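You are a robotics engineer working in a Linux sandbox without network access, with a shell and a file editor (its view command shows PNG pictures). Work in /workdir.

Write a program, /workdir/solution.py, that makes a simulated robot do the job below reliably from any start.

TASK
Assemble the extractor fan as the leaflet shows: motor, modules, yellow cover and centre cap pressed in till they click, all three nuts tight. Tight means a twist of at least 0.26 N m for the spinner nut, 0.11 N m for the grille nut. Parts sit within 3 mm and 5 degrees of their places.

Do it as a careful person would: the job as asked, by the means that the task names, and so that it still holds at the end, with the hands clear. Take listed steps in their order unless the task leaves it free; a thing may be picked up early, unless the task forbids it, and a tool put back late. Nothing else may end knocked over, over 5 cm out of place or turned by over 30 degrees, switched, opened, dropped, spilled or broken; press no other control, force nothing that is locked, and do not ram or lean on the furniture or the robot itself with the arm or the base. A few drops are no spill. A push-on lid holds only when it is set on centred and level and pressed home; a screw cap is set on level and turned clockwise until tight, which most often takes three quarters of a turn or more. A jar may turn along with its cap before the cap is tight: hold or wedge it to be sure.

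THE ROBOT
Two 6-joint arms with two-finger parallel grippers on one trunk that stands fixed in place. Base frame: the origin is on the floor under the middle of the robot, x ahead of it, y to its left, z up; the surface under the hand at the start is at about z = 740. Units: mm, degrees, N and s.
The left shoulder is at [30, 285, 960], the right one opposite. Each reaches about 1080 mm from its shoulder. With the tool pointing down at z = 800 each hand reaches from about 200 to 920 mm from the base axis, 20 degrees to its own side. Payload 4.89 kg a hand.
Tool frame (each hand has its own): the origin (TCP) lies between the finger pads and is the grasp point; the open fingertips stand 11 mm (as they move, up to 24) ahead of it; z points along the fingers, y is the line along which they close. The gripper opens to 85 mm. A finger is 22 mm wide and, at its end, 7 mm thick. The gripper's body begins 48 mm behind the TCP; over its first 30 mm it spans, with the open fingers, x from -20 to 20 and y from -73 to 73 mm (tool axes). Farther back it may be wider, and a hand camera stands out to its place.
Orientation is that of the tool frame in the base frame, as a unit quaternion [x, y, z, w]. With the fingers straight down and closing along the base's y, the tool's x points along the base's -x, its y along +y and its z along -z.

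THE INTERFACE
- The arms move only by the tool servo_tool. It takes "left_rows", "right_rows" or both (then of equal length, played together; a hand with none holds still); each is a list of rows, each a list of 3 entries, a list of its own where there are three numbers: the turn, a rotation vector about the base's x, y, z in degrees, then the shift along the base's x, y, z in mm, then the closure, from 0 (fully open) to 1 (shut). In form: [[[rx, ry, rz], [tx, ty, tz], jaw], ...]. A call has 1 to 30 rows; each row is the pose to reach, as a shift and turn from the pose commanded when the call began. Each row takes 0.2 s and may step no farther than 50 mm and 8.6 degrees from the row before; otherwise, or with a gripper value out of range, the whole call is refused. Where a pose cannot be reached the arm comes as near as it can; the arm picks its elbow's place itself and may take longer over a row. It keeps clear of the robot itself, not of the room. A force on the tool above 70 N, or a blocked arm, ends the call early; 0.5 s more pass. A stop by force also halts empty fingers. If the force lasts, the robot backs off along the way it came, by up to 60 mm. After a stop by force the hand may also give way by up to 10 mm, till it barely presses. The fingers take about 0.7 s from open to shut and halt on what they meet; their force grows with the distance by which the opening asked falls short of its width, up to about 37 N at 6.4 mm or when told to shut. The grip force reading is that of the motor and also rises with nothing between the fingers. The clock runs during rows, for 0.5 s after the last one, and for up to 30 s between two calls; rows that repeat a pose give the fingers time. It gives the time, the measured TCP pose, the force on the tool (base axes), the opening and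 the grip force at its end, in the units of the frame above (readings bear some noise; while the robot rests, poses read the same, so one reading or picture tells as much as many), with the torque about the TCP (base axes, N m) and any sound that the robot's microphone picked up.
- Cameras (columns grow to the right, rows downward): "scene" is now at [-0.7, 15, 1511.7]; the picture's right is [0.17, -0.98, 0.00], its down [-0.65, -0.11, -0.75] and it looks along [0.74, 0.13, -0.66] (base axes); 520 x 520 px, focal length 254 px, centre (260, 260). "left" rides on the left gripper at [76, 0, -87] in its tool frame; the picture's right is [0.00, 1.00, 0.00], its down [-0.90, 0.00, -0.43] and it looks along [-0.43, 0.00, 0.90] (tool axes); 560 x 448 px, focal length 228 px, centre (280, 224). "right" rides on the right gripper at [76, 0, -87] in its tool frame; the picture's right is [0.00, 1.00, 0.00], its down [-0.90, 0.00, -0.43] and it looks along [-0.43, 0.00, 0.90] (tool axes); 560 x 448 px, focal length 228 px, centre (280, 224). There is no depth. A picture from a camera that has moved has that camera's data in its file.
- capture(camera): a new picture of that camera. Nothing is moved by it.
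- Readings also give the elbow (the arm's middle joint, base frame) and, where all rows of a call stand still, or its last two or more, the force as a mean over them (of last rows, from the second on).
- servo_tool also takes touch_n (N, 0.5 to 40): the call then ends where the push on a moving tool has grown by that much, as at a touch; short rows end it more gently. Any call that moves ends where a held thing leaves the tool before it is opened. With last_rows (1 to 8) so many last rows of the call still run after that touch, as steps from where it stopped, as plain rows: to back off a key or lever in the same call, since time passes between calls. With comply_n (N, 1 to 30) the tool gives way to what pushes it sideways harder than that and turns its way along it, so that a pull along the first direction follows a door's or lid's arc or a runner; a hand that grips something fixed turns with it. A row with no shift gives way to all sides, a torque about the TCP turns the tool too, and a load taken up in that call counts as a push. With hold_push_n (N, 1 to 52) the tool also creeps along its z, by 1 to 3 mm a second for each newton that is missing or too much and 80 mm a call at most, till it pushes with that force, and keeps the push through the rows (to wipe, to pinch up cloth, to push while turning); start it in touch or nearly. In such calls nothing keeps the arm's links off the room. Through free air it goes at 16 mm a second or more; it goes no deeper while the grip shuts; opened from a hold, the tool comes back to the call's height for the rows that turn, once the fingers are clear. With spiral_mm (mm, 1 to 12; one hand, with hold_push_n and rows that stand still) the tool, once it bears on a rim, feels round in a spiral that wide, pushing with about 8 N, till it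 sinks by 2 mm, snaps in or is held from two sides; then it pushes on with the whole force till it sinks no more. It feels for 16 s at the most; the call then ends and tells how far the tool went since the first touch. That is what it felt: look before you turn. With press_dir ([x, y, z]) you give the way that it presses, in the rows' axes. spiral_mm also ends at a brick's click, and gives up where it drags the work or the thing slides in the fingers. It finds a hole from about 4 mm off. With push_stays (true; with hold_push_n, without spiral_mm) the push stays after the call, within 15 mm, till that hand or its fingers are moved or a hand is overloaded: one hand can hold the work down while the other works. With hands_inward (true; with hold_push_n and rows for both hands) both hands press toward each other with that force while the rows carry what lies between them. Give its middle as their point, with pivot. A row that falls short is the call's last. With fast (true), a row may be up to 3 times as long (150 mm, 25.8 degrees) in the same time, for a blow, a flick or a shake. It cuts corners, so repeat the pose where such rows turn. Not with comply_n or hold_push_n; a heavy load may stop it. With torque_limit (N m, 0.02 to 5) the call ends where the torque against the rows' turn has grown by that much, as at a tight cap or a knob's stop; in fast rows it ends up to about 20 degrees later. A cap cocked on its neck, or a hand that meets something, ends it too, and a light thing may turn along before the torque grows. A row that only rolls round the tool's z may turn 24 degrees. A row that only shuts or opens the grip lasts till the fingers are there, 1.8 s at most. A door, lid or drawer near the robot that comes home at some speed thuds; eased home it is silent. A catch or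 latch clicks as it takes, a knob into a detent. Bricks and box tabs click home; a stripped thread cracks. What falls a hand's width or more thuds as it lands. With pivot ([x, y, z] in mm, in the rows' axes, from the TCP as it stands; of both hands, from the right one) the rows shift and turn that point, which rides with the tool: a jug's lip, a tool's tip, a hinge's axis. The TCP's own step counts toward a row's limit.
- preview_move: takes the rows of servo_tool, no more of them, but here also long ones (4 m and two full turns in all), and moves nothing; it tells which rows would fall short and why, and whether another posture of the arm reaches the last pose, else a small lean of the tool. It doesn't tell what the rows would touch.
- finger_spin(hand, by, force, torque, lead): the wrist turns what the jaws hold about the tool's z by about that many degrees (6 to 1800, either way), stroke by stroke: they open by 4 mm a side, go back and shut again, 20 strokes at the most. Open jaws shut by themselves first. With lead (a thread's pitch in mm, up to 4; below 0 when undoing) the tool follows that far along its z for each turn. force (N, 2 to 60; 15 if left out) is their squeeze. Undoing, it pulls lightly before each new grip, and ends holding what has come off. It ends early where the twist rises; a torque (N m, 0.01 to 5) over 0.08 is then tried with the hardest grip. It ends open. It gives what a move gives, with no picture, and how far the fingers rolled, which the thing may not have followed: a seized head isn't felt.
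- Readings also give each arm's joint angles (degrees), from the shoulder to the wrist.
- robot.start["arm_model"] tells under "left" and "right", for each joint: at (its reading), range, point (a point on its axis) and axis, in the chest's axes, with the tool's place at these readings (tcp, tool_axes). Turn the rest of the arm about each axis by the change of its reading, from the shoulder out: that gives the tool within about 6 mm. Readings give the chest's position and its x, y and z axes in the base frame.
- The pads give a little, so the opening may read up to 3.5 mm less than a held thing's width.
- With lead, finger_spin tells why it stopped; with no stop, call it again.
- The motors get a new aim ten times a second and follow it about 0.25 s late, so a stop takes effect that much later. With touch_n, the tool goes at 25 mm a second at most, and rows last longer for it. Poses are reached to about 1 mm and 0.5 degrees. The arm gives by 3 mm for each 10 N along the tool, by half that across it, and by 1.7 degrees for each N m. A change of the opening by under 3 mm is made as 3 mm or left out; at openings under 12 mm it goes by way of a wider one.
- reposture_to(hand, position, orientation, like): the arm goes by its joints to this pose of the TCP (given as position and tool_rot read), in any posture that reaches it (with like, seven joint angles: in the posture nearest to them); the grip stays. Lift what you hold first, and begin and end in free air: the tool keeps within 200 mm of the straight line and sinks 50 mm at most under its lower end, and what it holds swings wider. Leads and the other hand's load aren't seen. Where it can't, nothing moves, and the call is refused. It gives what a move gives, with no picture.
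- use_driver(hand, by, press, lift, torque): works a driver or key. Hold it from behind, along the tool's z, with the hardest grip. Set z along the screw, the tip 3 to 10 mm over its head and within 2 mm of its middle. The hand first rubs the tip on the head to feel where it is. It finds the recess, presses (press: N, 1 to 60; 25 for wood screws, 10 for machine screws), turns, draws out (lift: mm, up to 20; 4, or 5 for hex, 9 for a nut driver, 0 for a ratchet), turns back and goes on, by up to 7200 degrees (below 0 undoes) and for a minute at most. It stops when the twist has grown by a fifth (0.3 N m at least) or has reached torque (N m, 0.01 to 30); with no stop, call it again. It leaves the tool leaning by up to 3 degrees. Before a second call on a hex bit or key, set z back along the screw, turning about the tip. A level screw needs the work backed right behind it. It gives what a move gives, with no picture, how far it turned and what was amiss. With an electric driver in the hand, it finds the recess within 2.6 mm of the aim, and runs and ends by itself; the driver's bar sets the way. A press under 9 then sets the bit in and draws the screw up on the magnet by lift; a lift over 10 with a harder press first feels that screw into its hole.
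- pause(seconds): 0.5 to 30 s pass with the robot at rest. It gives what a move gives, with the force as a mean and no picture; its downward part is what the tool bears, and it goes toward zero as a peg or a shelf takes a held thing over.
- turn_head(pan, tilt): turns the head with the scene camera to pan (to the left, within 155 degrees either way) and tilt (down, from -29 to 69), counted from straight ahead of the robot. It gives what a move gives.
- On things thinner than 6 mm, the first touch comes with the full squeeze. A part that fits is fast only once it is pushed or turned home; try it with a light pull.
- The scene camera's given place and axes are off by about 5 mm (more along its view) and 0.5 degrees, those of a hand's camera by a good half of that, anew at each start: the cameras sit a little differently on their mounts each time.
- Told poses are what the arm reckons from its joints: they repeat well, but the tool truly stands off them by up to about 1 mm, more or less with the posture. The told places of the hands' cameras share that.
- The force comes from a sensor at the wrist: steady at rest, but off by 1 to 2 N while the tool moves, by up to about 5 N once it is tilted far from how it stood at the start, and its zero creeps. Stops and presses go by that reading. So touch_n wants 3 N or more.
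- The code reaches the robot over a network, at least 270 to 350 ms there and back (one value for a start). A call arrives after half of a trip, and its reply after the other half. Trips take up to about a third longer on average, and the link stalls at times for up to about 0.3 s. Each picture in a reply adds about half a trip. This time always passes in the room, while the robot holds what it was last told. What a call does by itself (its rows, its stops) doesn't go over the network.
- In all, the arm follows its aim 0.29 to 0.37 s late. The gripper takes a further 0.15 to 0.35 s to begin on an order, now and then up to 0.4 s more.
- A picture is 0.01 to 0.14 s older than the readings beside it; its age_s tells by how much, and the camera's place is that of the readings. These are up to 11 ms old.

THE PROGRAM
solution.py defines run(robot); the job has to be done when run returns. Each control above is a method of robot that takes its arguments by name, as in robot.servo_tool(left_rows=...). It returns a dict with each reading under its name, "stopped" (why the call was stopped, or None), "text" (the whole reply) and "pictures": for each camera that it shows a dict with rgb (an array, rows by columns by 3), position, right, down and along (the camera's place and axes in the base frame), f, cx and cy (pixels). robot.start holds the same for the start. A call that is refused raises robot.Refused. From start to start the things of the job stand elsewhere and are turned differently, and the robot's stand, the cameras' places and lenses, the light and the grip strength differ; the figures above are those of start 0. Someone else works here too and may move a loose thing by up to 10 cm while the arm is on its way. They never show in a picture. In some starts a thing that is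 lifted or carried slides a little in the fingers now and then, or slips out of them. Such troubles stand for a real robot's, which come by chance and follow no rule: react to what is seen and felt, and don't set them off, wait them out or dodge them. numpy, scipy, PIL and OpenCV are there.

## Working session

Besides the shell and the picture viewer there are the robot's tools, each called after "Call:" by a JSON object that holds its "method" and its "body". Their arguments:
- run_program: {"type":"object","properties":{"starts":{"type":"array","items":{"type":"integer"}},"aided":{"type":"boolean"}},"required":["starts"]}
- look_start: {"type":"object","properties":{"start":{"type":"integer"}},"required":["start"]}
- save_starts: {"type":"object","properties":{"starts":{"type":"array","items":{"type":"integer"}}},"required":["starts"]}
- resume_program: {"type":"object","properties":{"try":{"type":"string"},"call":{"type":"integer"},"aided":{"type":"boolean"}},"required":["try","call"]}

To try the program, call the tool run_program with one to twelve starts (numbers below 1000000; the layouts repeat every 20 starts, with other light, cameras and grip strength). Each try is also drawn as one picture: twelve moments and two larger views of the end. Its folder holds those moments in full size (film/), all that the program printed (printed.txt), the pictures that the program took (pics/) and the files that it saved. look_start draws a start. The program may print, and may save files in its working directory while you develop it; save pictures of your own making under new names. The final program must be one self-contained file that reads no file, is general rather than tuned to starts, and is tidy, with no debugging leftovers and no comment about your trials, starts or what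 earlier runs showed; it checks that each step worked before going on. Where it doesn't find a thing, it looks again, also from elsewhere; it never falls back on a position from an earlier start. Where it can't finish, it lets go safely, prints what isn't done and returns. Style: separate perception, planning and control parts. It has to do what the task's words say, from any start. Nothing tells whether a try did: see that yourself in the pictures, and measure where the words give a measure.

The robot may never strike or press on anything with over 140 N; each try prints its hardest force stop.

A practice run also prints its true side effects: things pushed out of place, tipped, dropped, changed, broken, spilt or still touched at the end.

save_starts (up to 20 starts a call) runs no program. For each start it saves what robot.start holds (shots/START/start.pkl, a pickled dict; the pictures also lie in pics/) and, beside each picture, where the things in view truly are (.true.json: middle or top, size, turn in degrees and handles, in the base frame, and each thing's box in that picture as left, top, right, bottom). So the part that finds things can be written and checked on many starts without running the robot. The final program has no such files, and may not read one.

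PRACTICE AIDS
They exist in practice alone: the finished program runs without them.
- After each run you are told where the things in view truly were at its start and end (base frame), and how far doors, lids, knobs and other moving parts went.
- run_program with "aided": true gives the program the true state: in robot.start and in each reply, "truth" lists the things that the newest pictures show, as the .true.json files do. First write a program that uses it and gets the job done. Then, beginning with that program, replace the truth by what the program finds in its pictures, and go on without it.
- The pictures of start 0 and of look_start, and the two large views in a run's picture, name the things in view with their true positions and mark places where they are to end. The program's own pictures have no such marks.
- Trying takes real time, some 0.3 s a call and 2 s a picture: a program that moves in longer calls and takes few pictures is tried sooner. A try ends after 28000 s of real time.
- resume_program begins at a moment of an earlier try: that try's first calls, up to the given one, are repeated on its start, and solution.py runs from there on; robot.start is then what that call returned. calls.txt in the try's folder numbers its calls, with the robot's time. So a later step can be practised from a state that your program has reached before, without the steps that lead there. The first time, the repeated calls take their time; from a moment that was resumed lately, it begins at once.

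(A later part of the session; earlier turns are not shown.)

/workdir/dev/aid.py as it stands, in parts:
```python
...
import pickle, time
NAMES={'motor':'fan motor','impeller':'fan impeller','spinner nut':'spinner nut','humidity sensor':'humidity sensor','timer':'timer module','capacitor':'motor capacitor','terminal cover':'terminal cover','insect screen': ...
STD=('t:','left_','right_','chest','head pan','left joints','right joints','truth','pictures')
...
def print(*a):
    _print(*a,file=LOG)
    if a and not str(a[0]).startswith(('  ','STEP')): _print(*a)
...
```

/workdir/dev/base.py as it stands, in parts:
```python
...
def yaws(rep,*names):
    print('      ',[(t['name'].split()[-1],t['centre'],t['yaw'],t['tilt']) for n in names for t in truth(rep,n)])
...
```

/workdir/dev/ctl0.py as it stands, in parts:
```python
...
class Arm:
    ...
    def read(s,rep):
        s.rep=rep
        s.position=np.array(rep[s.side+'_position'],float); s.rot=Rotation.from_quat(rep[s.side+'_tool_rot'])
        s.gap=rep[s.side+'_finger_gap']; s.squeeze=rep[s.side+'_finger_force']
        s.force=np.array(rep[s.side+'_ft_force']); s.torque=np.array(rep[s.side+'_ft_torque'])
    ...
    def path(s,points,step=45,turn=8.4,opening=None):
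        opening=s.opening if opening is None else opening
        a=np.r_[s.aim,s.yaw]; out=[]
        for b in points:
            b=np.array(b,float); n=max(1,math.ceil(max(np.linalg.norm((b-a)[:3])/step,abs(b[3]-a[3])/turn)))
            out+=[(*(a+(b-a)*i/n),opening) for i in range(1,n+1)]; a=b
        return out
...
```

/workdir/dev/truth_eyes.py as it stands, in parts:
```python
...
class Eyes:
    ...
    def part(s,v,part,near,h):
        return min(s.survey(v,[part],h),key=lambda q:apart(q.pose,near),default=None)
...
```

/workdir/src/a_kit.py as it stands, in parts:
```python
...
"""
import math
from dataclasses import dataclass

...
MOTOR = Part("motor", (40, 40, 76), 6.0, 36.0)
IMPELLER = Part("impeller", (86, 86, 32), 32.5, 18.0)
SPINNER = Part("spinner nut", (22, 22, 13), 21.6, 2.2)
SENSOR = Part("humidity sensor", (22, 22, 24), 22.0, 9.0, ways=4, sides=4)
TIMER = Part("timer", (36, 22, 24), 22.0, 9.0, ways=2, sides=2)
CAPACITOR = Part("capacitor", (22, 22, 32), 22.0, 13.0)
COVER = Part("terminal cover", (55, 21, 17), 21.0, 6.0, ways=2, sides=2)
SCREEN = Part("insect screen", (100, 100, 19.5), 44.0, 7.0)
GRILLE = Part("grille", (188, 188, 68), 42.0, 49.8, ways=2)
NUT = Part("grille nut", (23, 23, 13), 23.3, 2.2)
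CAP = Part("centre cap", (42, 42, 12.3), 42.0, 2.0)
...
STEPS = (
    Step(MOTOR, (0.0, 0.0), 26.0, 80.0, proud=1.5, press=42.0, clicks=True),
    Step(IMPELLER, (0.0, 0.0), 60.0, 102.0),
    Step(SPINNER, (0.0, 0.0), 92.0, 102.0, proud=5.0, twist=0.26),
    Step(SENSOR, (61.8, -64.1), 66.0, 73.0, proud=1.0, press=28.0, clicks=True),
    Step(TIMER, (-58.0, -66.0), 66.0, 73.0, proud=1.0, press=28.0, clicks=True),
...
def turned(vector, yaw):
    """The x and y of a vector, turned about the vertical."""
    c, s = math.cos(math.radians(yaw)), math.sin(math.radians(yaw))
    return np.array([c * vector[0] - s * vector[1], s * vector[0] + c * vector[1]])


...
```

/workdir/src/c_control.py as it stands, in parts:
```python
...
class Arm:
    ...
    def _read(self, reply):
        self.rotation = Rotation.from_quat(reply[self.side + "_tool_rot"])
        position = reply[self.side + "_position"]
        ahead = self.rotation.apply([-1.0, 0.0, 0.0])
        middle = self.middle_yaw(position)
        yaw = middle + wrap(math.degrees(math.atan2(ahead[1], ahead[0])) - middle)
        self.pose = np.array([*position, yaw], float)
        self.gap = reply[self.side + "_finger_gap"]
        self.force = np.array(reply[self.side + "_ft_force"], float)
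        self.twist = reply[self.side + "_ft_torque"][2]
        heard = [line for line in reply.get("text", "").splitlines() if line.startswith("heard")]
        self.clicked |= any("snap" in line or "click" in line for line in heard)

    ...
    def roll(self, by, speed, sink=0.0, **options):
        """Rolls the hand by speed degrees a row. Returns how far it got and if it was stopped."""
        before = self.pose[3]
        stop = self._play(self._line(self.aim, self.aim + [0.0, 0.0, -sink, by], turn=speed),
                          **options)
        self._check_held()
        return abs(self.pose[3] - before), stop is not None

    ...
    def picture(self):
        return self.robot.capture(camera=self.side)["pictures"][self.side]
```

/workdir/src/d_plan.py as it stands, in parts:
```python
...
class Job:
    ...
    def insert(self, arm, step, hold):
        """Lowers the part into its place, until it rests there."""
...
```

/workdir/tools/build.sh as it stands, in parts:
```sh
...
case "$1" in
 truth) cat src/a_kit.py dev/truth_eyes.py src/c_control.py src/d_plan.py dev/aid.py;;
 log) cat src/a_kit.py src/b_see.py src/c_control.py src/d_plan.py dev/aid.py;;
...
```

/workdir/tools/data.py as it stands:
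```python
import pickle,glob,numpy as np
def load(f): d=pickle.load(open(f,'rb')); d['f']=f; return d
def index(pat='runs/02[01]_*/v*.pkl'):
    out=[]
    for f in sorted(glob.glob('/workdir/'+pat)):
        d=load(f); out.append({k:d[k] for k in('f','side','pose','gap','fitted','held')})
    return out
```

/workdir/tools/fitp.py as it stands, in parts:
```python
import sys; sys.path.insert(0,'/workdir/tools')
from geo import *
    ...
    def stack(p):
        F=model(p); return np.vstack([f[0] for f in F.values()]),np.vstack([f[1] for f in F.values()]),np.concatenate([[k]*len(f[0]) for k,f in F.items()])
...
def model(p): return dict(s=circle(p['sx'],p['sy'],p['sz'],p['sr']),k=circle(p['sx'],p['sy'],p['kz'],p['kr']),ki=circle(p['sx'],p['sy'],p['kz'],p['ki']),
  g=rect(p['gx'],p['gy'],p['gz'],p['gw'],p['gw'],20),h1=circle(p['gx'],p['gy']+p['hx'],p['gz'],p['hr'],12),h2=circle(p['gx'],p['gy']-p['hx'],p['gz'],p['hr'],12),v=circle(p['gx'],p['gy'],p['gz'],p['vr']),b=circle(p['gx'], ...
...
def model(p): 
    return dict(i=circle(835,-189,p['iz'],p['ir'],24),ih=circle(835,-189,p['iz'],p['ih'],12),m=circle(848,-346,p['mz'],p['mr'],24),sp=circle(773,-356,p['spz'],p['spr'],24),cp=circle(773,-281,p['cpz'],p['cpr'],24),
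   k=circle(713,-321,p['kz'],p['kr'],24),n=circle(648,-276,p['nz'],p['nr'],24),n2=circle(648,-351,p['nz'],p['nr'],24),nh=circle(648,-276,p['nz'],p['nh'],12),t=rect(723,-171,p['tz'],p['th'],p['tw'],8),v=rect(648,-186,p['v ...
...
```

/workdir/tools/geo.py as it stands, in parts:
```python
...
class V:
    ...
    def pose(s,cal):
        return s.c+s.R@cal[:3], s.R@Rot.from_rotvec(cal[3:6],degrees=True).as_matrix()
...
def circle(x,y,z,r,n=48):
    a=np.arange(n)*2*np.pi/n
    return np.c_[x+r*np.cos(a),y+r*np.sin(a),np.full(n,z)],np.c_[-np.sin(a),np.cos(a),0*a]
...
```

View /workdir/tmp/a.png

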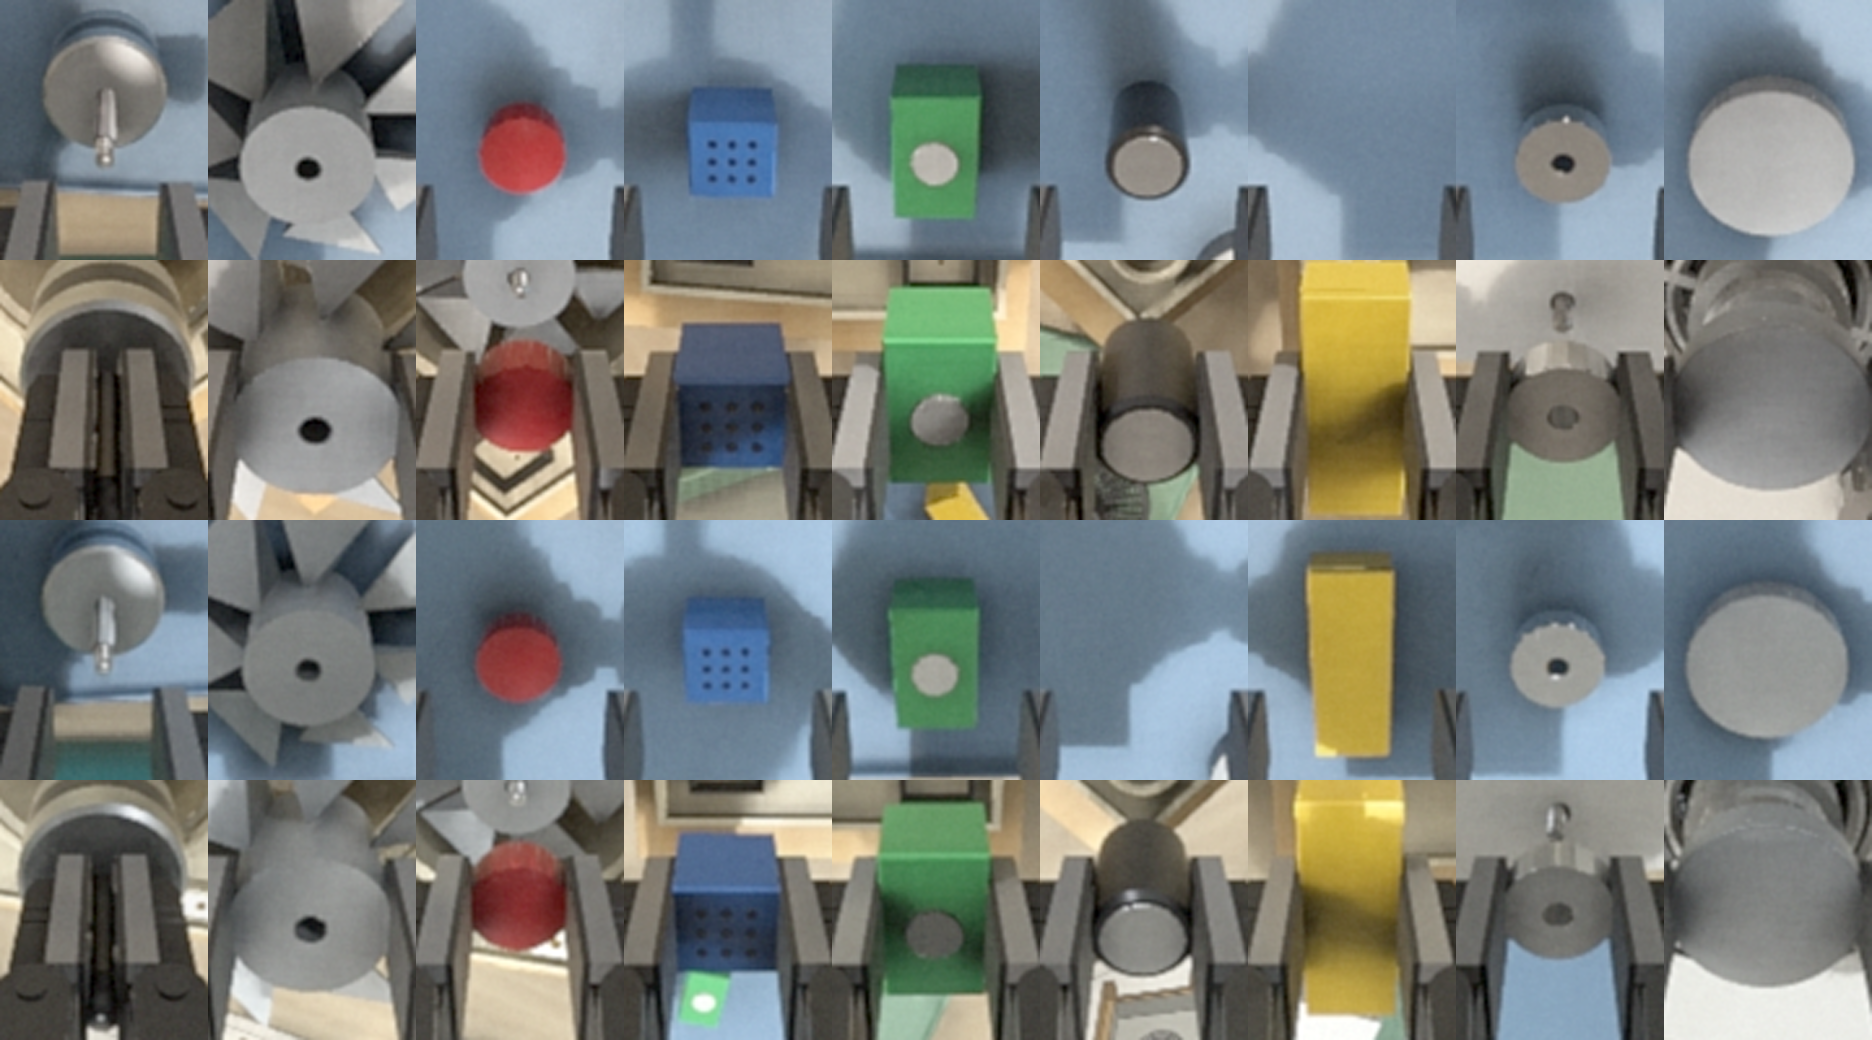

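```bash
cd /workdir && awk '/^STEP terminal/{f=1} /^STEP insect/{f=0} f' runs/021_start22/log.txt | head -8 | cut -c1-200; python3 - <<'E'
import sys; sys.path.insert(0,'tools')
from data import *
import itertools
I=index()
for run,g in itertools.groupby(I,key=lambda i:i['f'].split('/')[-2]):
    last={}
    for i in g:
        d=load(i['f'])
        for t in d['truth']:
            if t['name'] in('grille nut',) or 'foot_top_z' not in t or t['foot_top_z'][0]>750: continue
            p=np.array([*t['centre'][:2],t['yaw']]); n=t['name']
            if n in last and np.hypot(*(p-last[n])[:2])>4: print(run,i['f'][-8:],'fitted',d['fitted'],n,last[n],'->',p)
            last[n]=p
E
```

```text
STEP terminal cover t=319.2 call 125
  #126 t=322.7 r n=12 p=[590.3, -182.3, 808.5] y=87 F=[0.1, 0.2, 0.9] Tz=0.02 g=36.7/0   | over[620, -197, 744, -96, 1] sing[649, 83, 740, 60, 0]
  #127 look right terminal cover
  #128 t=325.9 r n=8 p=[667.8, -220.5, 808.2] y=82 F=[0.3, 0.2, 0.9] Tz=0.01 g=36.7/0   | over[680, -226, 744, -106, 0] sing[649, 83, 740, 60, 0]
  #129 look right terminal cover
  #130 t=328.0 r n=2 p=[679.5, -225.9, 808.2] y=74 F=[-0.2, 0.3, 0.2] Tz=0.01 g=36.7/0   | over[680, -226, 744, -106, 0] sing[649, 83, 740, 60, 0]
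  #131 look right terminal cover
  #132 t=331.4 r n=8 p=[679.8, -226.0, 774.1] y=74 F=[0.0, 0.1, 1.0] Tz=0.01 g=36.7/0 {'touch_n': 5.0}  | over[680, -226, 744, -106, 0] sing[649, 83, 740, 60, 0]
020_start28 v133.pkl fitted 6 terminal cover [ 490. -215.  -90.] -> [ 552. -229. -115.]
020_start31 v026.pkl fitted 0 fan motor [ 889. -302.  -89.] -> [534. 136. -89.]
020_start31 v056.pkl fitted 1 fan impeller [ 872. -146.  -89.] -> [584. 167. -89.]
020_start31 v086.pkl fitted 2 spinner nut [ 814. -313.  -89.] -> [534. 136. -90.]
020_start31 v125.pkl fitted 3 humidity sensor [ 749. -195.  -89.] -> [534. 136. -89.]
020_start31 v150.pkl fitted 4 timer module [ 760. -130.  -89.] -> [535. 137. -89.]
020_start31 v156.pkl fitted 4 timer module [535. 137. -89.] -> [552. 133. -99.]
020_start31 v184.pkl fitted 5 motor capacitor [ 753. -280.  -89.] -> [535. 136. -89.]
020_start31 v323.pkl fitted 11 centre cap [ 812. -238.  -89.] -> [534. 136. -89.]
021_start22 v127.pkl fitted 6 terminal cover [ 590. -182.  -93.] -> [ 668. -220.  -98.]
021_start22 v129.pkl fitted 6 terminal cover [ 668. -220.  -98.] -> [ 680. -226. -106.]
021_start24 v217.pkl fitted 11 centre cap [ 704. -203.  -96.] -> [ 782. -154.  -96.]
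021_start26 v066.pkl fitted 3 humidity sensor [ 653. -221.  -93.] -> [ 751. -210.  -95.]
021_start29 v085.pkl fitted 3 humidity sensor [ 545. -201.  -84.] -> [ 611. -172.  -85.]
021_start30 v113.pkl fitted 5 motor capacitor [ 606. -391.  -87.] -> [ 674. -439.  -89.]
021_start36 v110.pkl fitted 4 timer module [ 772. -213.  -93.] -> [536.  -9. -93.]
```

```bash
cd /workdir
python3 - <<'E'
import sys; sys.path.insert(0,'tools')
from data import *
import cv2, math
from PIL import Image
from scipy.spatial.transform import Rotation as R
I=index()
def tip_lead(o): return math.sqrt(57.3**2-(o/2-5.2)**2)-32.5
ax=np.array([[0,1,0],[-.9026,0,-.4305],[-.4305,0,.9026]]).T; c=np.array([76.4,0,-86.6])
def pr(P): Y=(np.array(P,float)-c)@ax; return Y[:,:2]/Y[:,2:]*227.7+[279.5,223.5]
ims=[]
for lo,hi in((5,7),(20,24),(41,45),(84,86)):
    C=[i for i in I if lo<i['gap']<hi][::3][:40]
    st=np.stack([load(i['f'])['pic']['rgb'].max(2) for i in C]); im=np.percentile(st,85,axis=0).astype(np.uint8)
    im=cv2.cvtColor(cv2.resize(im,None,fx=1.6,fy=1.6),cv2.COLOR_GRAY2RGB); g=(lo+hi)/4; t=tip_lead(2*g)
    for s in(-1,1):
        for hull in ([(x,s*y,z) for x in(-11,11) for y,z in((g,t),(g+7,t),(g,t-38),(g+14,t-38))],
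                     [(x,s*y,z) for x,y,z in((14,g+6,t-30),(14,g+24,t-34),(-14,g+6,t-30),(20,5,-48),(-20,5,-48),(20,75,-52),(20,g+50,t-52),(45,75,-75),(45,0,-75))]):
            h=cv2.convexHull((pr(hull)*1.6).astype(np.int32)); cv2.polylines(im,[h],True,(255,0,0),1)
    ims.append(im[370:])
Image.fromarray(np.vstack([np.hstack(ims[:2]),np.hstack(ims[2:])])).save('tmp/a.png')
E
```

```text
(no output)
```

View /workdir/tmp/a.png

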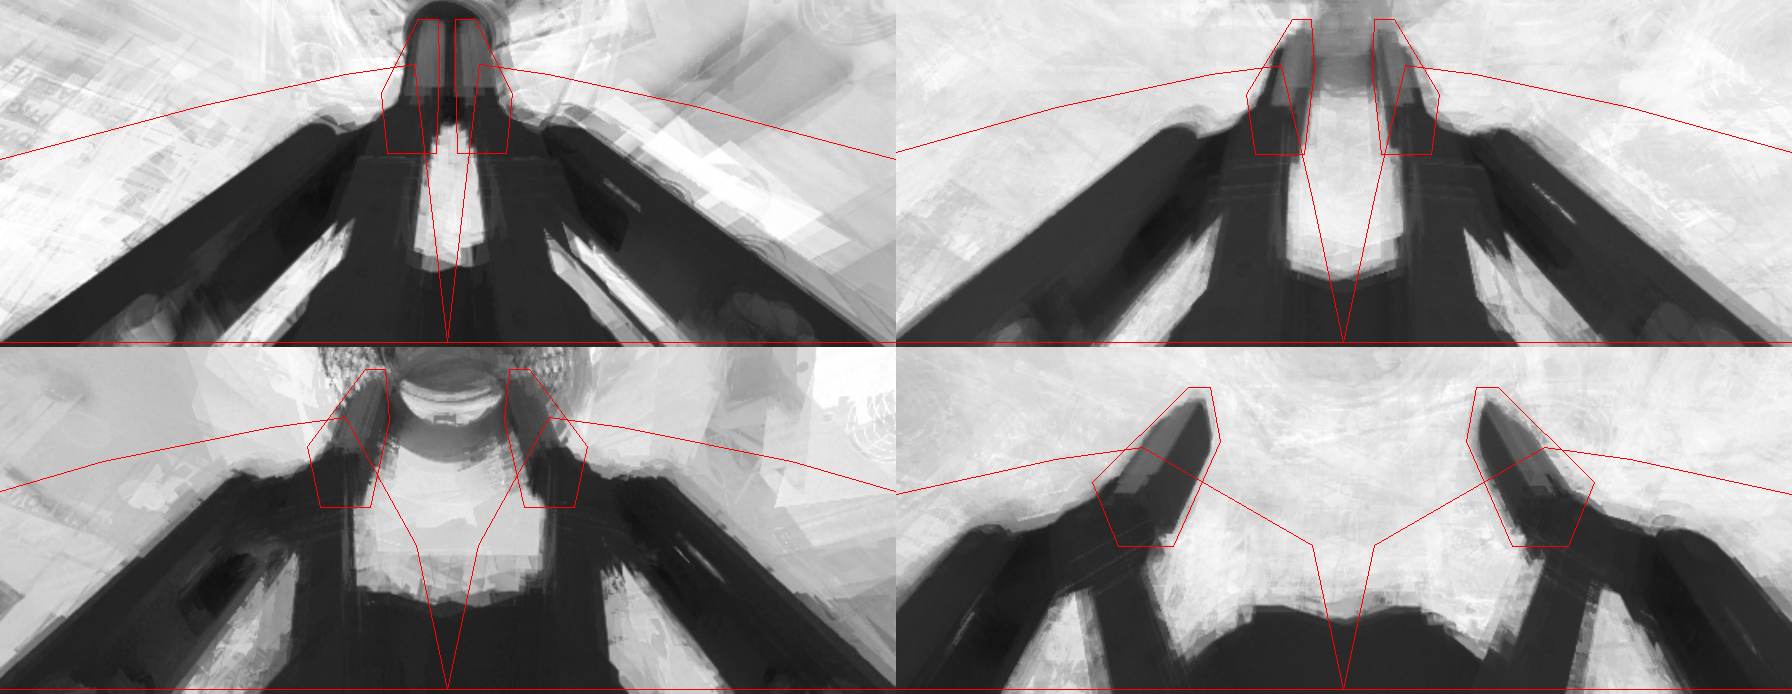

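```bash
cd /workdir && cat > src/b_see.py <<'E'
# ======================================================================================
# Perception
# ======================================================================================


@dataclass(frozen=True)
class Shape:
    """An upright box or cylinder of a model. Without height it is a mere outline."""
    half: tuple           # the radius, or half the length and half the breadth
    z: tuple              # bottom and top, or the height of an outline
    at: tuple = (0.0, 0.0)
    traced: bool = True   # whether its edges are looked for; it hides others in any case

    def outline(self, spacing):
        """Points all round it in the plane, with the way that the edge runs at each."""
        if len(self.half) == 1:
            count = int(np.clip(2 * math.pi * self.half[0] / spacing, 4, 90))
            angles = np.arange(count) * 2 * math.pi / count
            out = np.c_[np.cos(angles), np.sin(angles)]
            return self.at + out * self.half[0], out[:, ::-1] * (-1, 1)
        points, runs = [], []
        for axis in (0, 1):
            count = int(np.clip(2 * self.half[axis] / spacing - 1, 2, 30))
            along = (np.arange(count) + 1.0) / (count + 1) * 2 - 1
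            for side in (-1.0, 1.0):
                points.append(np.roll(np.c_[along, np.full(count, side)], axis, 1) * self.half)
                runs.append(np.tile(np.eye(2)[axis], (count, 1)))
        return self.at + np.vstack(points), np.vstack(runs)

    def edges(self, eye, spacing):
        """Points on its rims and on its upright edges as seen from the eye."""
        flat, runs = self.outline(spacing)
        points = [np.c_[flat, np.full(len(flat), z)] for z in self.z]
        runs = [np.c_[runs, np.zeros(len(flat))]] * len(self.z)
        away = eye[:2] - self.at
        if len(self.z) == 1 or np.hypot(*away) <= self.half[0]:
            posts = []
        elif len(self.half) == 1:
            spread = math.degrees(math.acos(self.half[0] / np.hypot(*away)))
            posts = [turned(away, side * spread) * self.half[0] / np.hypot(*away) for side in (-1, 1)]
        else:
            posts = [np.multiply(self.half, (x, y)) for x in (-1, 1) for y in (-1, 1)]
        for post in posts:
            slant = np.hypot(*(away - post)) / np.linalg.norm([*(away - post), eye[2] - self.z[1]])
            count = int(min((self.z[1] - self.z[0]) * slant / spacing, 12))
            heights = np.linspace(*self.z, count + 2)[1:-1]
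            points.append(np.c_[np.tile(self.at + post, (count, 1)), heights])
            runs.append(np.tile([0.0, 0.0, 1.0], (count, 1)))
        return np.vstack(points), np.vstack(runs)

    def hides(self, points, eye):
        if len(self.z) == 1:
            return np.zeros(len(points), bool)
        start = points - (*self.at, sum(self.z) / 2)
        ray = eye - points + 1e-9
        half = np.array([self.half[0], self.half[-1], (self.z[1] - self.z[0]) / 2]) - 0.2
        near, far = np.sort([(-half - start) / ray, (half - start) / ray], axis=0)
        near, far = near.max(1), far.min(1)
        if len(self.half) == 1:
            length = (ray[:, :2] ** 2).sum(1)
            middle = -(start[:, :2] * ray[:, :2]).sum(1) / length
            room = middle ** 2 - ((start[:, :2] ** 2).sum(1) - half[0] ** 2) / length
            chord = np.sqrt(np.maximum(room, 0.0))
            near, far = np.maximum(near, middle - chord), np.minimum(far, middle + chord)
        return (near < far) & (far > 0.0)

    def corners(self):
        flat = self.outline(0.4 * self.half[0])[0] if len(self.half) == 1 else \
            self.at + np.multiply(self.half, [(-1, -1), (-1, 1), (1, 1), (1, -1)])
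        return np.vstack([np.c_[flat, np.full(len(flat), z)] for z in self.z])


def disc(radius, *z, **more):
    return Shape((radius,), z, **more)


def block(length, breadth, *z, **more):
    return Shape((length / 2, breadth / 2), z, **more)


def placed(points, pose):
    """Points of a model, in the base frame when the model stands at the pose."""
    return np.c_[turned(points.T, pose[3]).T, points[:, 2]] + pose[:3]


class Model:
    """The shapes by which a thing is known. The first of them is its main body."""

    def __init__(self, *shapes):
        self.shapes = shapes

    def edges(self, eye, spacing):
        points, runs = map(np.vstack, zip(*(shape.edges(eye, spacing)
                                            for shape in self.shapes if shape.traced)))
        seen = ~np.any([shape.hides(points, eye) for shape in self.shapes], axis=0)
        return points[seen], runs[seen]

    def plan(self, spacing):
        """The level edges that show from above, by height."""
        points, runs = self.edges(np.array([0.0, 0.0, 1e5]), spacing)
        covered = np.any([(len(shape.z) == 2) & (points[:, 2] == shape.z[0])
                          & shape.hides(points * (0.97, 0.97, 1) + (*np.multiply(shape.at, 0.03), 0.5),
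                                        np.array([0.0, 0.0, 1e5]))
                          for shape in self.shapes], axis=0)
        points, runs = points[~covered], runs[~covered]
        levels = np.round(points[:, 2] / 6.0)
        return [(points[levels == level], runs[levels == level]) for level in np.unique(levels)]
E
echo
```

```text
(no output)
```

```bash
cd /workdir && python3 - <<'E'
s=open('src/b_see.py').read()
s=s[:s.index('class Model:')]+'''class Model:
    """The shapes by which a thing is known. The first of them is its main body."""

    def __init__(self, *shapes):
        self.shapes = shapes
        self.radius = max(np.hypot(*shape.corners()[:, :2].T).max() for shape in shapes)

    def edges(self, eye, spacing):
        points, runs = map(np.vstack, zip(*(shape.edges(eye, spacing)
                                            for shape in self.shapes if shape.traced)))
        seen = ~np.any([shape.hides(points, eye) for shape in self.shapes], axis=0)
        return points[seen], runs[seen]

    def hulls(self):
        return [shape.corners() for shape in self.shapes]

    def plan(self, spacing):
        """The level edges that show from above, grouped by their height."""
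        points, runs = self.edges(np.array([0.0, 0.0, 300.0]), spacing)
        level = np.abs(runs[:, 2]) < 0.5
        points, runs = points[level], runs[level]
        storeys = np.round((points[:, 2].max() - points[:, 2]) / 5.0)
        return [(points[storeys == k], runs[storeys == k]) for k in np.unique(storeys)
                if np.mean(storeys == k) > 0.04]


MODELS = {
    MOTOR: Model(disc(20.0, 0.0, 33.0), disc(3.0, 33.0, 72.0)),
    IMPELLER: Model(disc(16.0, 32.0), disc(3.0, 32.0), disc(15.5, 0.0, 31.0, traced=False)),
    SPINNER: Model(disc(11.0, 0.0, 10.0)),
    SENSOR: Model(block(22.0, 22.0, 0.0, 24.0)),
    TIMER: Model(block(36.0, 22.0, 0.0, 22.0), disc(5.5, 24.0)),
    CAPACITOR: Model(disc(11.0, 0.0, 31.5), disc(8.6, 32.0)),
    COVER: Model(block(55.0, 21.0, 0.0, 17.0)),
    SCREEN: Model(disc(50.0, 2.0), disc(22.0, 19.5), disc(19.5, 19.5)),
    GRILLE: Model(block(188.0, 188.0, 0.0, 49.0), disc(57.0, 49.0), disc(3.0, 49.0, at=(73.0, 0.0)),
                  disc(3.0, 49.0, at=(-73.0, 0.0))),
    NUT: Model(disc(11.5, 0.0, 13.0), disc(3.0, 13.0)),
    CAP: Model(disc(21.0, 0.0, 9.5)),
}

HOUSING = (
    block(220.0, 200.0, 61.7), block(180.0, 180.0, 69.0), block(175.0, 175.0, 69.0),
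    disc(54.5, 92.4), disc(51.0, 92.4), disc(53.0, 66.0, 92.0, traced=False),
    block(29.8, 29.8, 72.6, at=(61.7, -64.0)), block(43.3, 29.8, 72.6, at=(-58.0, -66.0)),
    block(46.0, 12.5, 78.6, at=(-44.7, 70.1)),
    disc(14.0, 76.0, at=(61.7, 63.1)), disc(11.5, 76.0, at=(61.7, 63.1)),
    disc(6.5, 66.0, 108.0, at=(73.0, 0.0)), disc(6.5, 66.0, 108.0, at=(-73.0, 0.0)),
)


def gripper_hulls(opening):
    """What the gripper takes up, in the tool's frame."""
    inner, tip = opening / 2, tip_lead(opening)
    hulls = [[(x, y, -46.0) for x in (-40, 20) for y in (-75, 75)]]
    for side in (-1, 1):
        hulls.append([(x, side * (inner + y), tip - z) for x in (-11, 11)
                      for y, z in ((0, 0), (7, 0), (0, 38), (14, 38))])
        hulls.append([(x, side * y, z) for x in (-40, 13) for y in (inner, 150)
                      for z in (tip - 36, -55)])
    return [np.array(hull, float) for hull in hulls]


class View:
    """A picture from a hand, with the camera's place and the pixels that nothing covers."""

    def __init__(self, side, picture, hand, rotation, opening, mount):
        self.side, self.hand, self.rotation = side, hand.copy(), rotation
        self.rgb = cv2.GaussianBlur(picture["rgb"].astype(np.float32), (0, 0), 0.6)
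        self.focal, self.centre = picture["f"], np.array([picture["cx"], picture["cy"]]) - 0.5
        self.set_mount(mount)
        self.clear = np.pad(np.ones(np.subtract(self.rgb.shape[:2], 8), np.uint8), 4)
        self.clear = self.without(hand[:3] + rotation.apply(hull) for hull in gripper_hulls(opening)).clear

    def set_mount(self, mount):
        self.eye = self.hand[:3] + self.rotation.apply(mount[:3])
        self.axes = (self.rotation * Rotation.from_rotvec(mount[3:], degrees=True)).as_matrix()

    def project(self, points):
        local = (points - self.eye) @ self.axes
        return local[:, :2] / np.maximum(local[:, 2:], 5.0) * self.focal + self.centre

    def grain(self, point):
        """How many mm a pixel covers there."""
        return max((point[:3] - self.eye) @ self.axes[:, 2], 60.0) / self.focal

    def silhouette(self, hulls, margin=0):
        mask = np.zeros_like(self.clear)
        for hull in hulls:
            corners = cv2.convexHull(np.round(16 * self.project(hull)).astype(np.int32))
            cv2.fillConvexPoly(mask, corners, 1, shift=4)
        kernel = np.ones((2 * abs(margin) + 1,) * 2, np.uint8)
        return cv2.dilate(mask, kernel) if margin >= 0 else cv2.erode(mask, kernel)

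    def without(self, hulls, margin=2):
        """The same view with these bodies left out of account."""
        view = copy.copy(self)
        view.clear = self.clear & (1 - self.silhouette(hulls, margin))
        return view

    def shows(self, pixels):
        columns, rows = np.clip(np.round(pixels), 0, np.subtract(self.clear.shape[::-1], 1)).astype(int).T
        return self.clear[rows, columns] > 0

    def sample(self, pixels, image=None):
        image = self.rgb if image is None else image
        return cv2.remap(image, pixels.astype(np.float32), None, cv2.INTER_LINEAR)

    def nearest_edges(self, pixels, normals, radius):
        """For each pixel the offset along its normal to the best edge near by, and its strength."""
        steps = np.arange(-radius - 1.0, radius + 1.1, 0.5)
        line = pixels[:, None] + normals[:, None] * steps[:, None]
        run = normals[:, None, ::-1] * (-1, 1)
        left, middle, right = (self.sample(line + k * run) for k in (-1, 0, 1))
        profile = (left + middle + right) / 3
        across = np.linalg.norm(profile[:, 2:] - profile[:, :-2], axis=2)
        along = np.linalg.norm(right - left, axis=2)[:, 2:-2] / 2
        before, peak, after = across[:, :-2], across[:, 1:-1], across[:, 2:]
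        contrast = np.maximum(peak - along, 0.0) / (profile[:, 2:-2].mean(2) + 25.0)
        strength = contrast ** 2 / (contrast ** 2 + 0.05 ** 2) * ((peak >= before) & (peak > after))
        offsets = steps[2:-2] + 0.25 * (before - after) / np.minimum(before - 2 * peak + after, -1e-6)
        merit = strength * np.sqrt(contrast) * np.exp(-0.5 * (steps[2:-2] / (0.7 * radius)) ** 2)
        best = np.arange(len(pixels)), merit.argmax(1)
        return np.clip(offsets[best], -radius, radius), strength[best]

    def edge_field(self, middle, z, count, step):
        """A map of the level plane at z: how distinctly, and at what doubled angle, edges run."""
        grid = np.arange(-count, count + 1) * step
        x, y = np.meshgrid(middle[0] + grid, middle[1] + grid)
        pixels = self.project(np.c_[x.ravel(), y.ravel(), np.full(x.size, z)]).reshape(*x.shape, 2)
        flat = np.log(self.sample(pixels) + 25.0)
        dx, dy = (cv2.Sobel(flat, -1, *order, scale=1 / 8) for order in ((1, 0), (0, 1)))
        weight = self.sample(pixels, self.clear) / ((dx * dx + dy * dy).sum(2) + 0.06 ** 2)
        return (dy * dy - dx * dx).sum(2) * weight, (-2 * dx * dy).sum(2) * weight


@dataclass
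class Match:
    """The edge points of a model that a view shows, and where the picture has them."""
    points: np.ndarray
    targets: np.ndarray
    normals: np.ndarray
    strengths: np.ndarray
    shown: float          # the share of the edges that is in sight
    score: float          # from 0 to 1

    def errors(self, view, pose):
        off = view.project(placed(self.points, pose)) - self.targets
        return (off * self.normals).sum(1) * self.strengths


def match(view, model, pose, radius=1.5):
    eye = np.array([*turned(view.eye[:2] - pose[:2], -pose[3]), view.eye[2] - pose[2]])
    points, runs = model.edges(eye, 2.5 * view.grain(pose))
    pixels = view.project(placed(points, pose))
    runs = view.project(placed(points + 0.1 * runs, pose)) - pixels
    normals = runs[:, ::-1] * (-1, 1) / (np.linalg.norm(runs, axis=1, keepdims=True) + 1e-9)
    shown = view.shows(pixels)
    if shown.sum() < 6:
        return None
    points, pixels, normals = points[shown], pixels[shown], normals[shown]
    offsets, strengths = view.nearest_edges(pixels, normals, radius)
    score = np.mean(strengths * np.exp(-0.5 * (offsets / 0.7) ** 2))
    return Match(points, pixels + normals * offsets[:, None], normals, strengths, shown.mean(), score)


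def shifted(pose, change, yaw):
    return pose + np.array([*turned(change, yaw), *change[2:]])


def fit(view, model, pose, slack=(20.0, 20.0, 0.0, 20.0), radii=(3.0, 2.0, 1.5)):
    """Moves the model onto the picture's edges. Returns its pose and how well it matches.

    The slack says how far it is expected to be off: along and across the hand, up, and in yaw.
    """
    change = np.zeros(4)

    def pose_for(change):
        return shifted(pose, change * slack, view.hand[3])

    for radius in radii:
        found = match(view, model, pose_for(change), radius)
        if found is None:
            return pose, None
        change = least_squares(lambda c: np.r_[found.errors(view, pose_for(c)), 0.3 * c], change,
                               loss="cauchy", f_scale=0.35, max_nfev=8, diff_step=None).x
    return pose_for(change), match(view, model, pose_for(change))


def scan(view, model, pose, reach, yaws, keep=1, coarse=1):
    """The poses within reach of this one at which the model's plan lies best on the edges."""
    step = view.grain(pose + (0, 0, model.shapes[0].z[-1], 0))
    inner, rim = (math.ceil(size / step / coarse) for size in (reach, model.radius + 1.0))
    votes = np.zeros((len(yaws), 2 * inner + 1, 2 * inner + 1), np.float32)
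    for points, runs in model.plan(2.5 * step * coarse):
        field = view.edge_field(pose, pose[2] + points[:, 2].mean(), (inner + rim) * coarse, step)
        cosine, sine = (cv2.blur(part, (coarse, coarse))[::coarse, ::coarse] for part in field)
        cosine, sine = cosine.astype(np.float32), sine.astype(np.float32)
        for vote, yaw in zip(votes, yaws):
            corners = np.round(turned(points.T, yaw).T / step / coarse).astype(int) + rim
            angles = 2 * (np.arctan2(runs[:, 1], runs[:, 0]) + math.radians(yaw))
            for (x, y), angle in zip(corners, angles):
                window = np.s_[y:y + 2 * inner + 1, x:x + 2 * inner + 1]
                vote += math.cos(angle) * cosine[window] + math.sin(angle) * sine[window]
    best, poses = votes.max(0), []
    for _ in range(keep):
        y, x = np.unravel_index(best.argmax(), best.shape)
        poses.append(np.array([*(pose[:2] + (np.array([x, y]) - inner) * step * coarse), pose[2],
                               yaws[votes[:, y, x].argmax()]]))
        cv2.circle(best, (int(x), int(y)), math.ceil(10.0 / step / coarse), -1e9, -1)
    return poses
'''
open('src/b_see.py','w').write(s)
s=open('src/a_kit.py').read().replace("import math\n","import copy\nimport math\n"); open('src/a_kit.py','w').write(s)
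E
cat > tools/pv.py <<'E'
import sys,time; sys.path.insert(0,'/workdir/tools')
from data import *
from PIL import Image
exec(open('/workdir/src/a_kit.py').read()); exec(compile(open('/workdir/src/b_see.py').read(),'b_see','exec'))
NAMES={'motor':'fan motor','impeller':'fan impeller','spinner nut':'spinner nut','humidity sensor':'humidity sensor','timer':'timer module','capacitor':'motor capacitor','terminal cover':'terminal cover','insect screen':'insect screen','grille':'front grille','grille nut':'grille nut','centre cap':'centre cap'}
PARTS={s.part.name:s.part for s in STEPS}
np.set_printoptions(suppress=True,precision=2,linewidth=170)
def told_mount(d):
    P=d['pic']; r=Rotation.from_quat(d['q'])
    return np.r_[r.inv().apply(np.array(P['position'])-d['pose'][:3]),(r.inv()*Rotation.from_matrix(np.array([P['right'],P['down'],P['along']]).T)).as_rotvec(degrees=True)]
def mkview(d,mount=None):
    v=View(d['side'],d['pic'],d['pose'],Rotation.from_quat(d['q']),d['gap'],told_mount(d) if mount is None else mount); v.d=d; return v
def tposes(d,name): return [np.array([*t['centre'][:2],t['foot_top_z'][0],t['yaw']],float) for t in d['truth'] if t['name']==NAMES.get(name,name)]
def overlay(v,items,scale=3,half=None,at=None,gamma=.75):
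    im=(255*(v.d['pic']['rgb']/255.)**gamma).astype(np.uint8); im[v.clear==0]//=2
    im=cv2.resize(im,None,fx=scale,fy=scale,interpolation=cv2.INTER_CUBIC)
    for model,pose in items:
        m=match(v,model,pose)
        if m is None: continue
        uv=v.project(placed(m.points,pose)); e=np.abs(((uv-m.targets)*m.normals).sum(1))
        for u,s,e in zip(uv,m.strengths,e):
            cv2.circle(im,tuple(np.round(((u+.5)*scale-.5)*16).astype(int)),16,(255,0,255) if s>.5 and e<.7 else (0,255,255),-1,cv2.LINE_AA,4)
    if half:
        c=(v.project(np.array([at[:3]]))[0]*scale).astype(int) if at is not None else np.array([280,230])*scale
        h=int(half*scale); im=np.pad(im,((h,h),(h,h),(0,0))); c=np.clip(c,0,np.array([560,448])*scale).astype(int); im=im[c[1]:c[1]+2*h,c[0]:c[0]+2*h]
    return np.ascontiguousarray(im)
def label(im,t): cv2.putText(im,t,(3,13),0,.45,(255,0,0),1,cv2.LINE_AA); return im
def sheet(ims,cols,out='/workdir/tmp/a.png'):
    ims=list(ims)
    while len(ims)%cols: ims.append(np.zeros_like(ims[0]))
    Image.fromarray(np.vstack([np.hstack(ims[i:i+cols]) for i in range(0,len(ims),cols)])).save(out)
E
cat > tmp/t1.py <<'E'
from pv import *
H=Model(*HOUSING); ims=[]
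for f in ('021_start21/v009','021_start30/v005'):
    d=load('/workdir/runs/'+f+'.pkl'); v=mkview(d); t=tposes(d,'fan housing')[0]
    t0=time.time(); P=scan(v,H,np.array([*v.eye[:2]+(60,0),740,0]),250,np.arange(0,360,3.),keep=3,coarse=3); print(time.time()-t0,t,P)
    t0=time.time(); p=scan(v,H,P[0],6,P[0][3]+np.arange(-3,3.1,1))[0]; p,m=fit(v,H,p); print(time.time()-t0,p,m.score,m.shown,len(m.points))
    ims.append(overlay(v,[(H,p)],3,150,p+(0,0,70,0)))
sheet(ims,2)
E
PYTHONPATH=tools python3 tmp/t1.py
```

```text
Traceback (most recent call last):
  File "/workdir/tmp/t1.py", line 1, in <module>
    from pv import *
  File "/workdir/tools/pv.py", line 4, in <module>
    exec(open('/workdir/src/a_kit.py').read()); exec(compile(open('/workdir/src/b_see.py').read(),'b_see','exec'))
    ~~~~^^^^^^^^^^^^^^^^^^^^^^^^^^^^^^^^^^^^^^
  File "<string>", line 11, in <module>
ModuleNotFoundError: No module named 'cv2'
```

View /workdir/tmp/a.png

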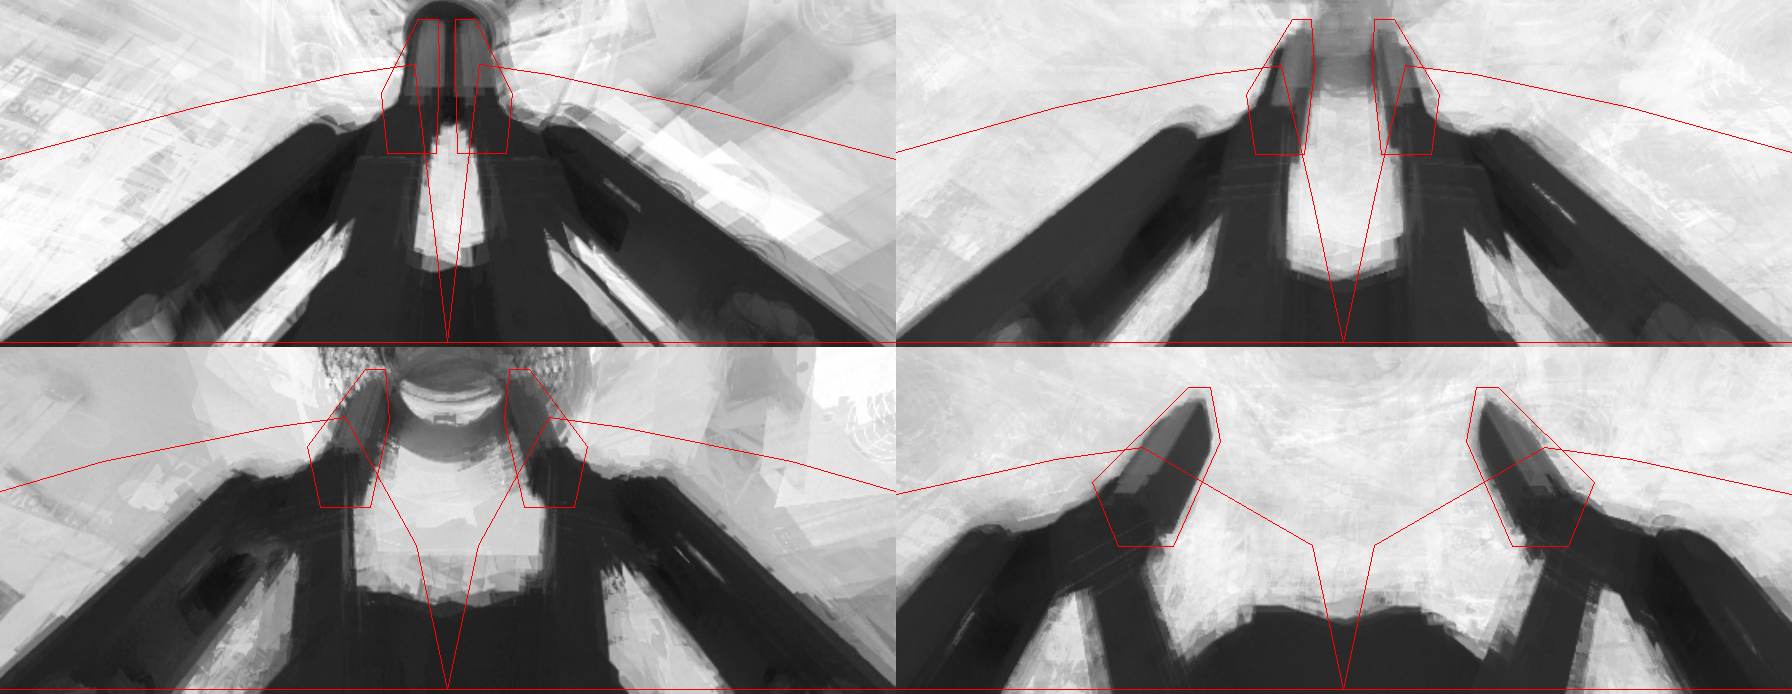

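```bash
cd /workdir && cat > py <<'E'
#!/bin/bash
PYTHONPATH=/workdir/tools:$PYTHONPATH OMP_NUM_THREADS=1 OPENBLAS_NUM_THREADS=1 exec python3 "$@"
E
chmod +x py; ./py tmp/t1.py
```

```text
5.5085530281066895 [669.  61. 740.   9.] [array([671. ,  57.6, 740. ,   9. ]), array([668.27,  68.53, 740.  ,   9.  ]), array([681.93,  60.33, 740.  ,   9.  ])]
0.42931056022644043 [672.21  59.01 740.     8.16] 0.5194458967073986 0.9745989304812834 729
10.267978429794312 [619.  -7. 740. -74.] [array([620.02,  -9.47, 740.  , 285.  ]), array([624.35, -26.75, 740.  , 105.  ]), array([630.83,  -5.14, 740.  , 285.  ])]
0.3970496654510498 [619.33  -7.62 740.   286.36] 0.40015274744224877 0.9946808510638298 748
```

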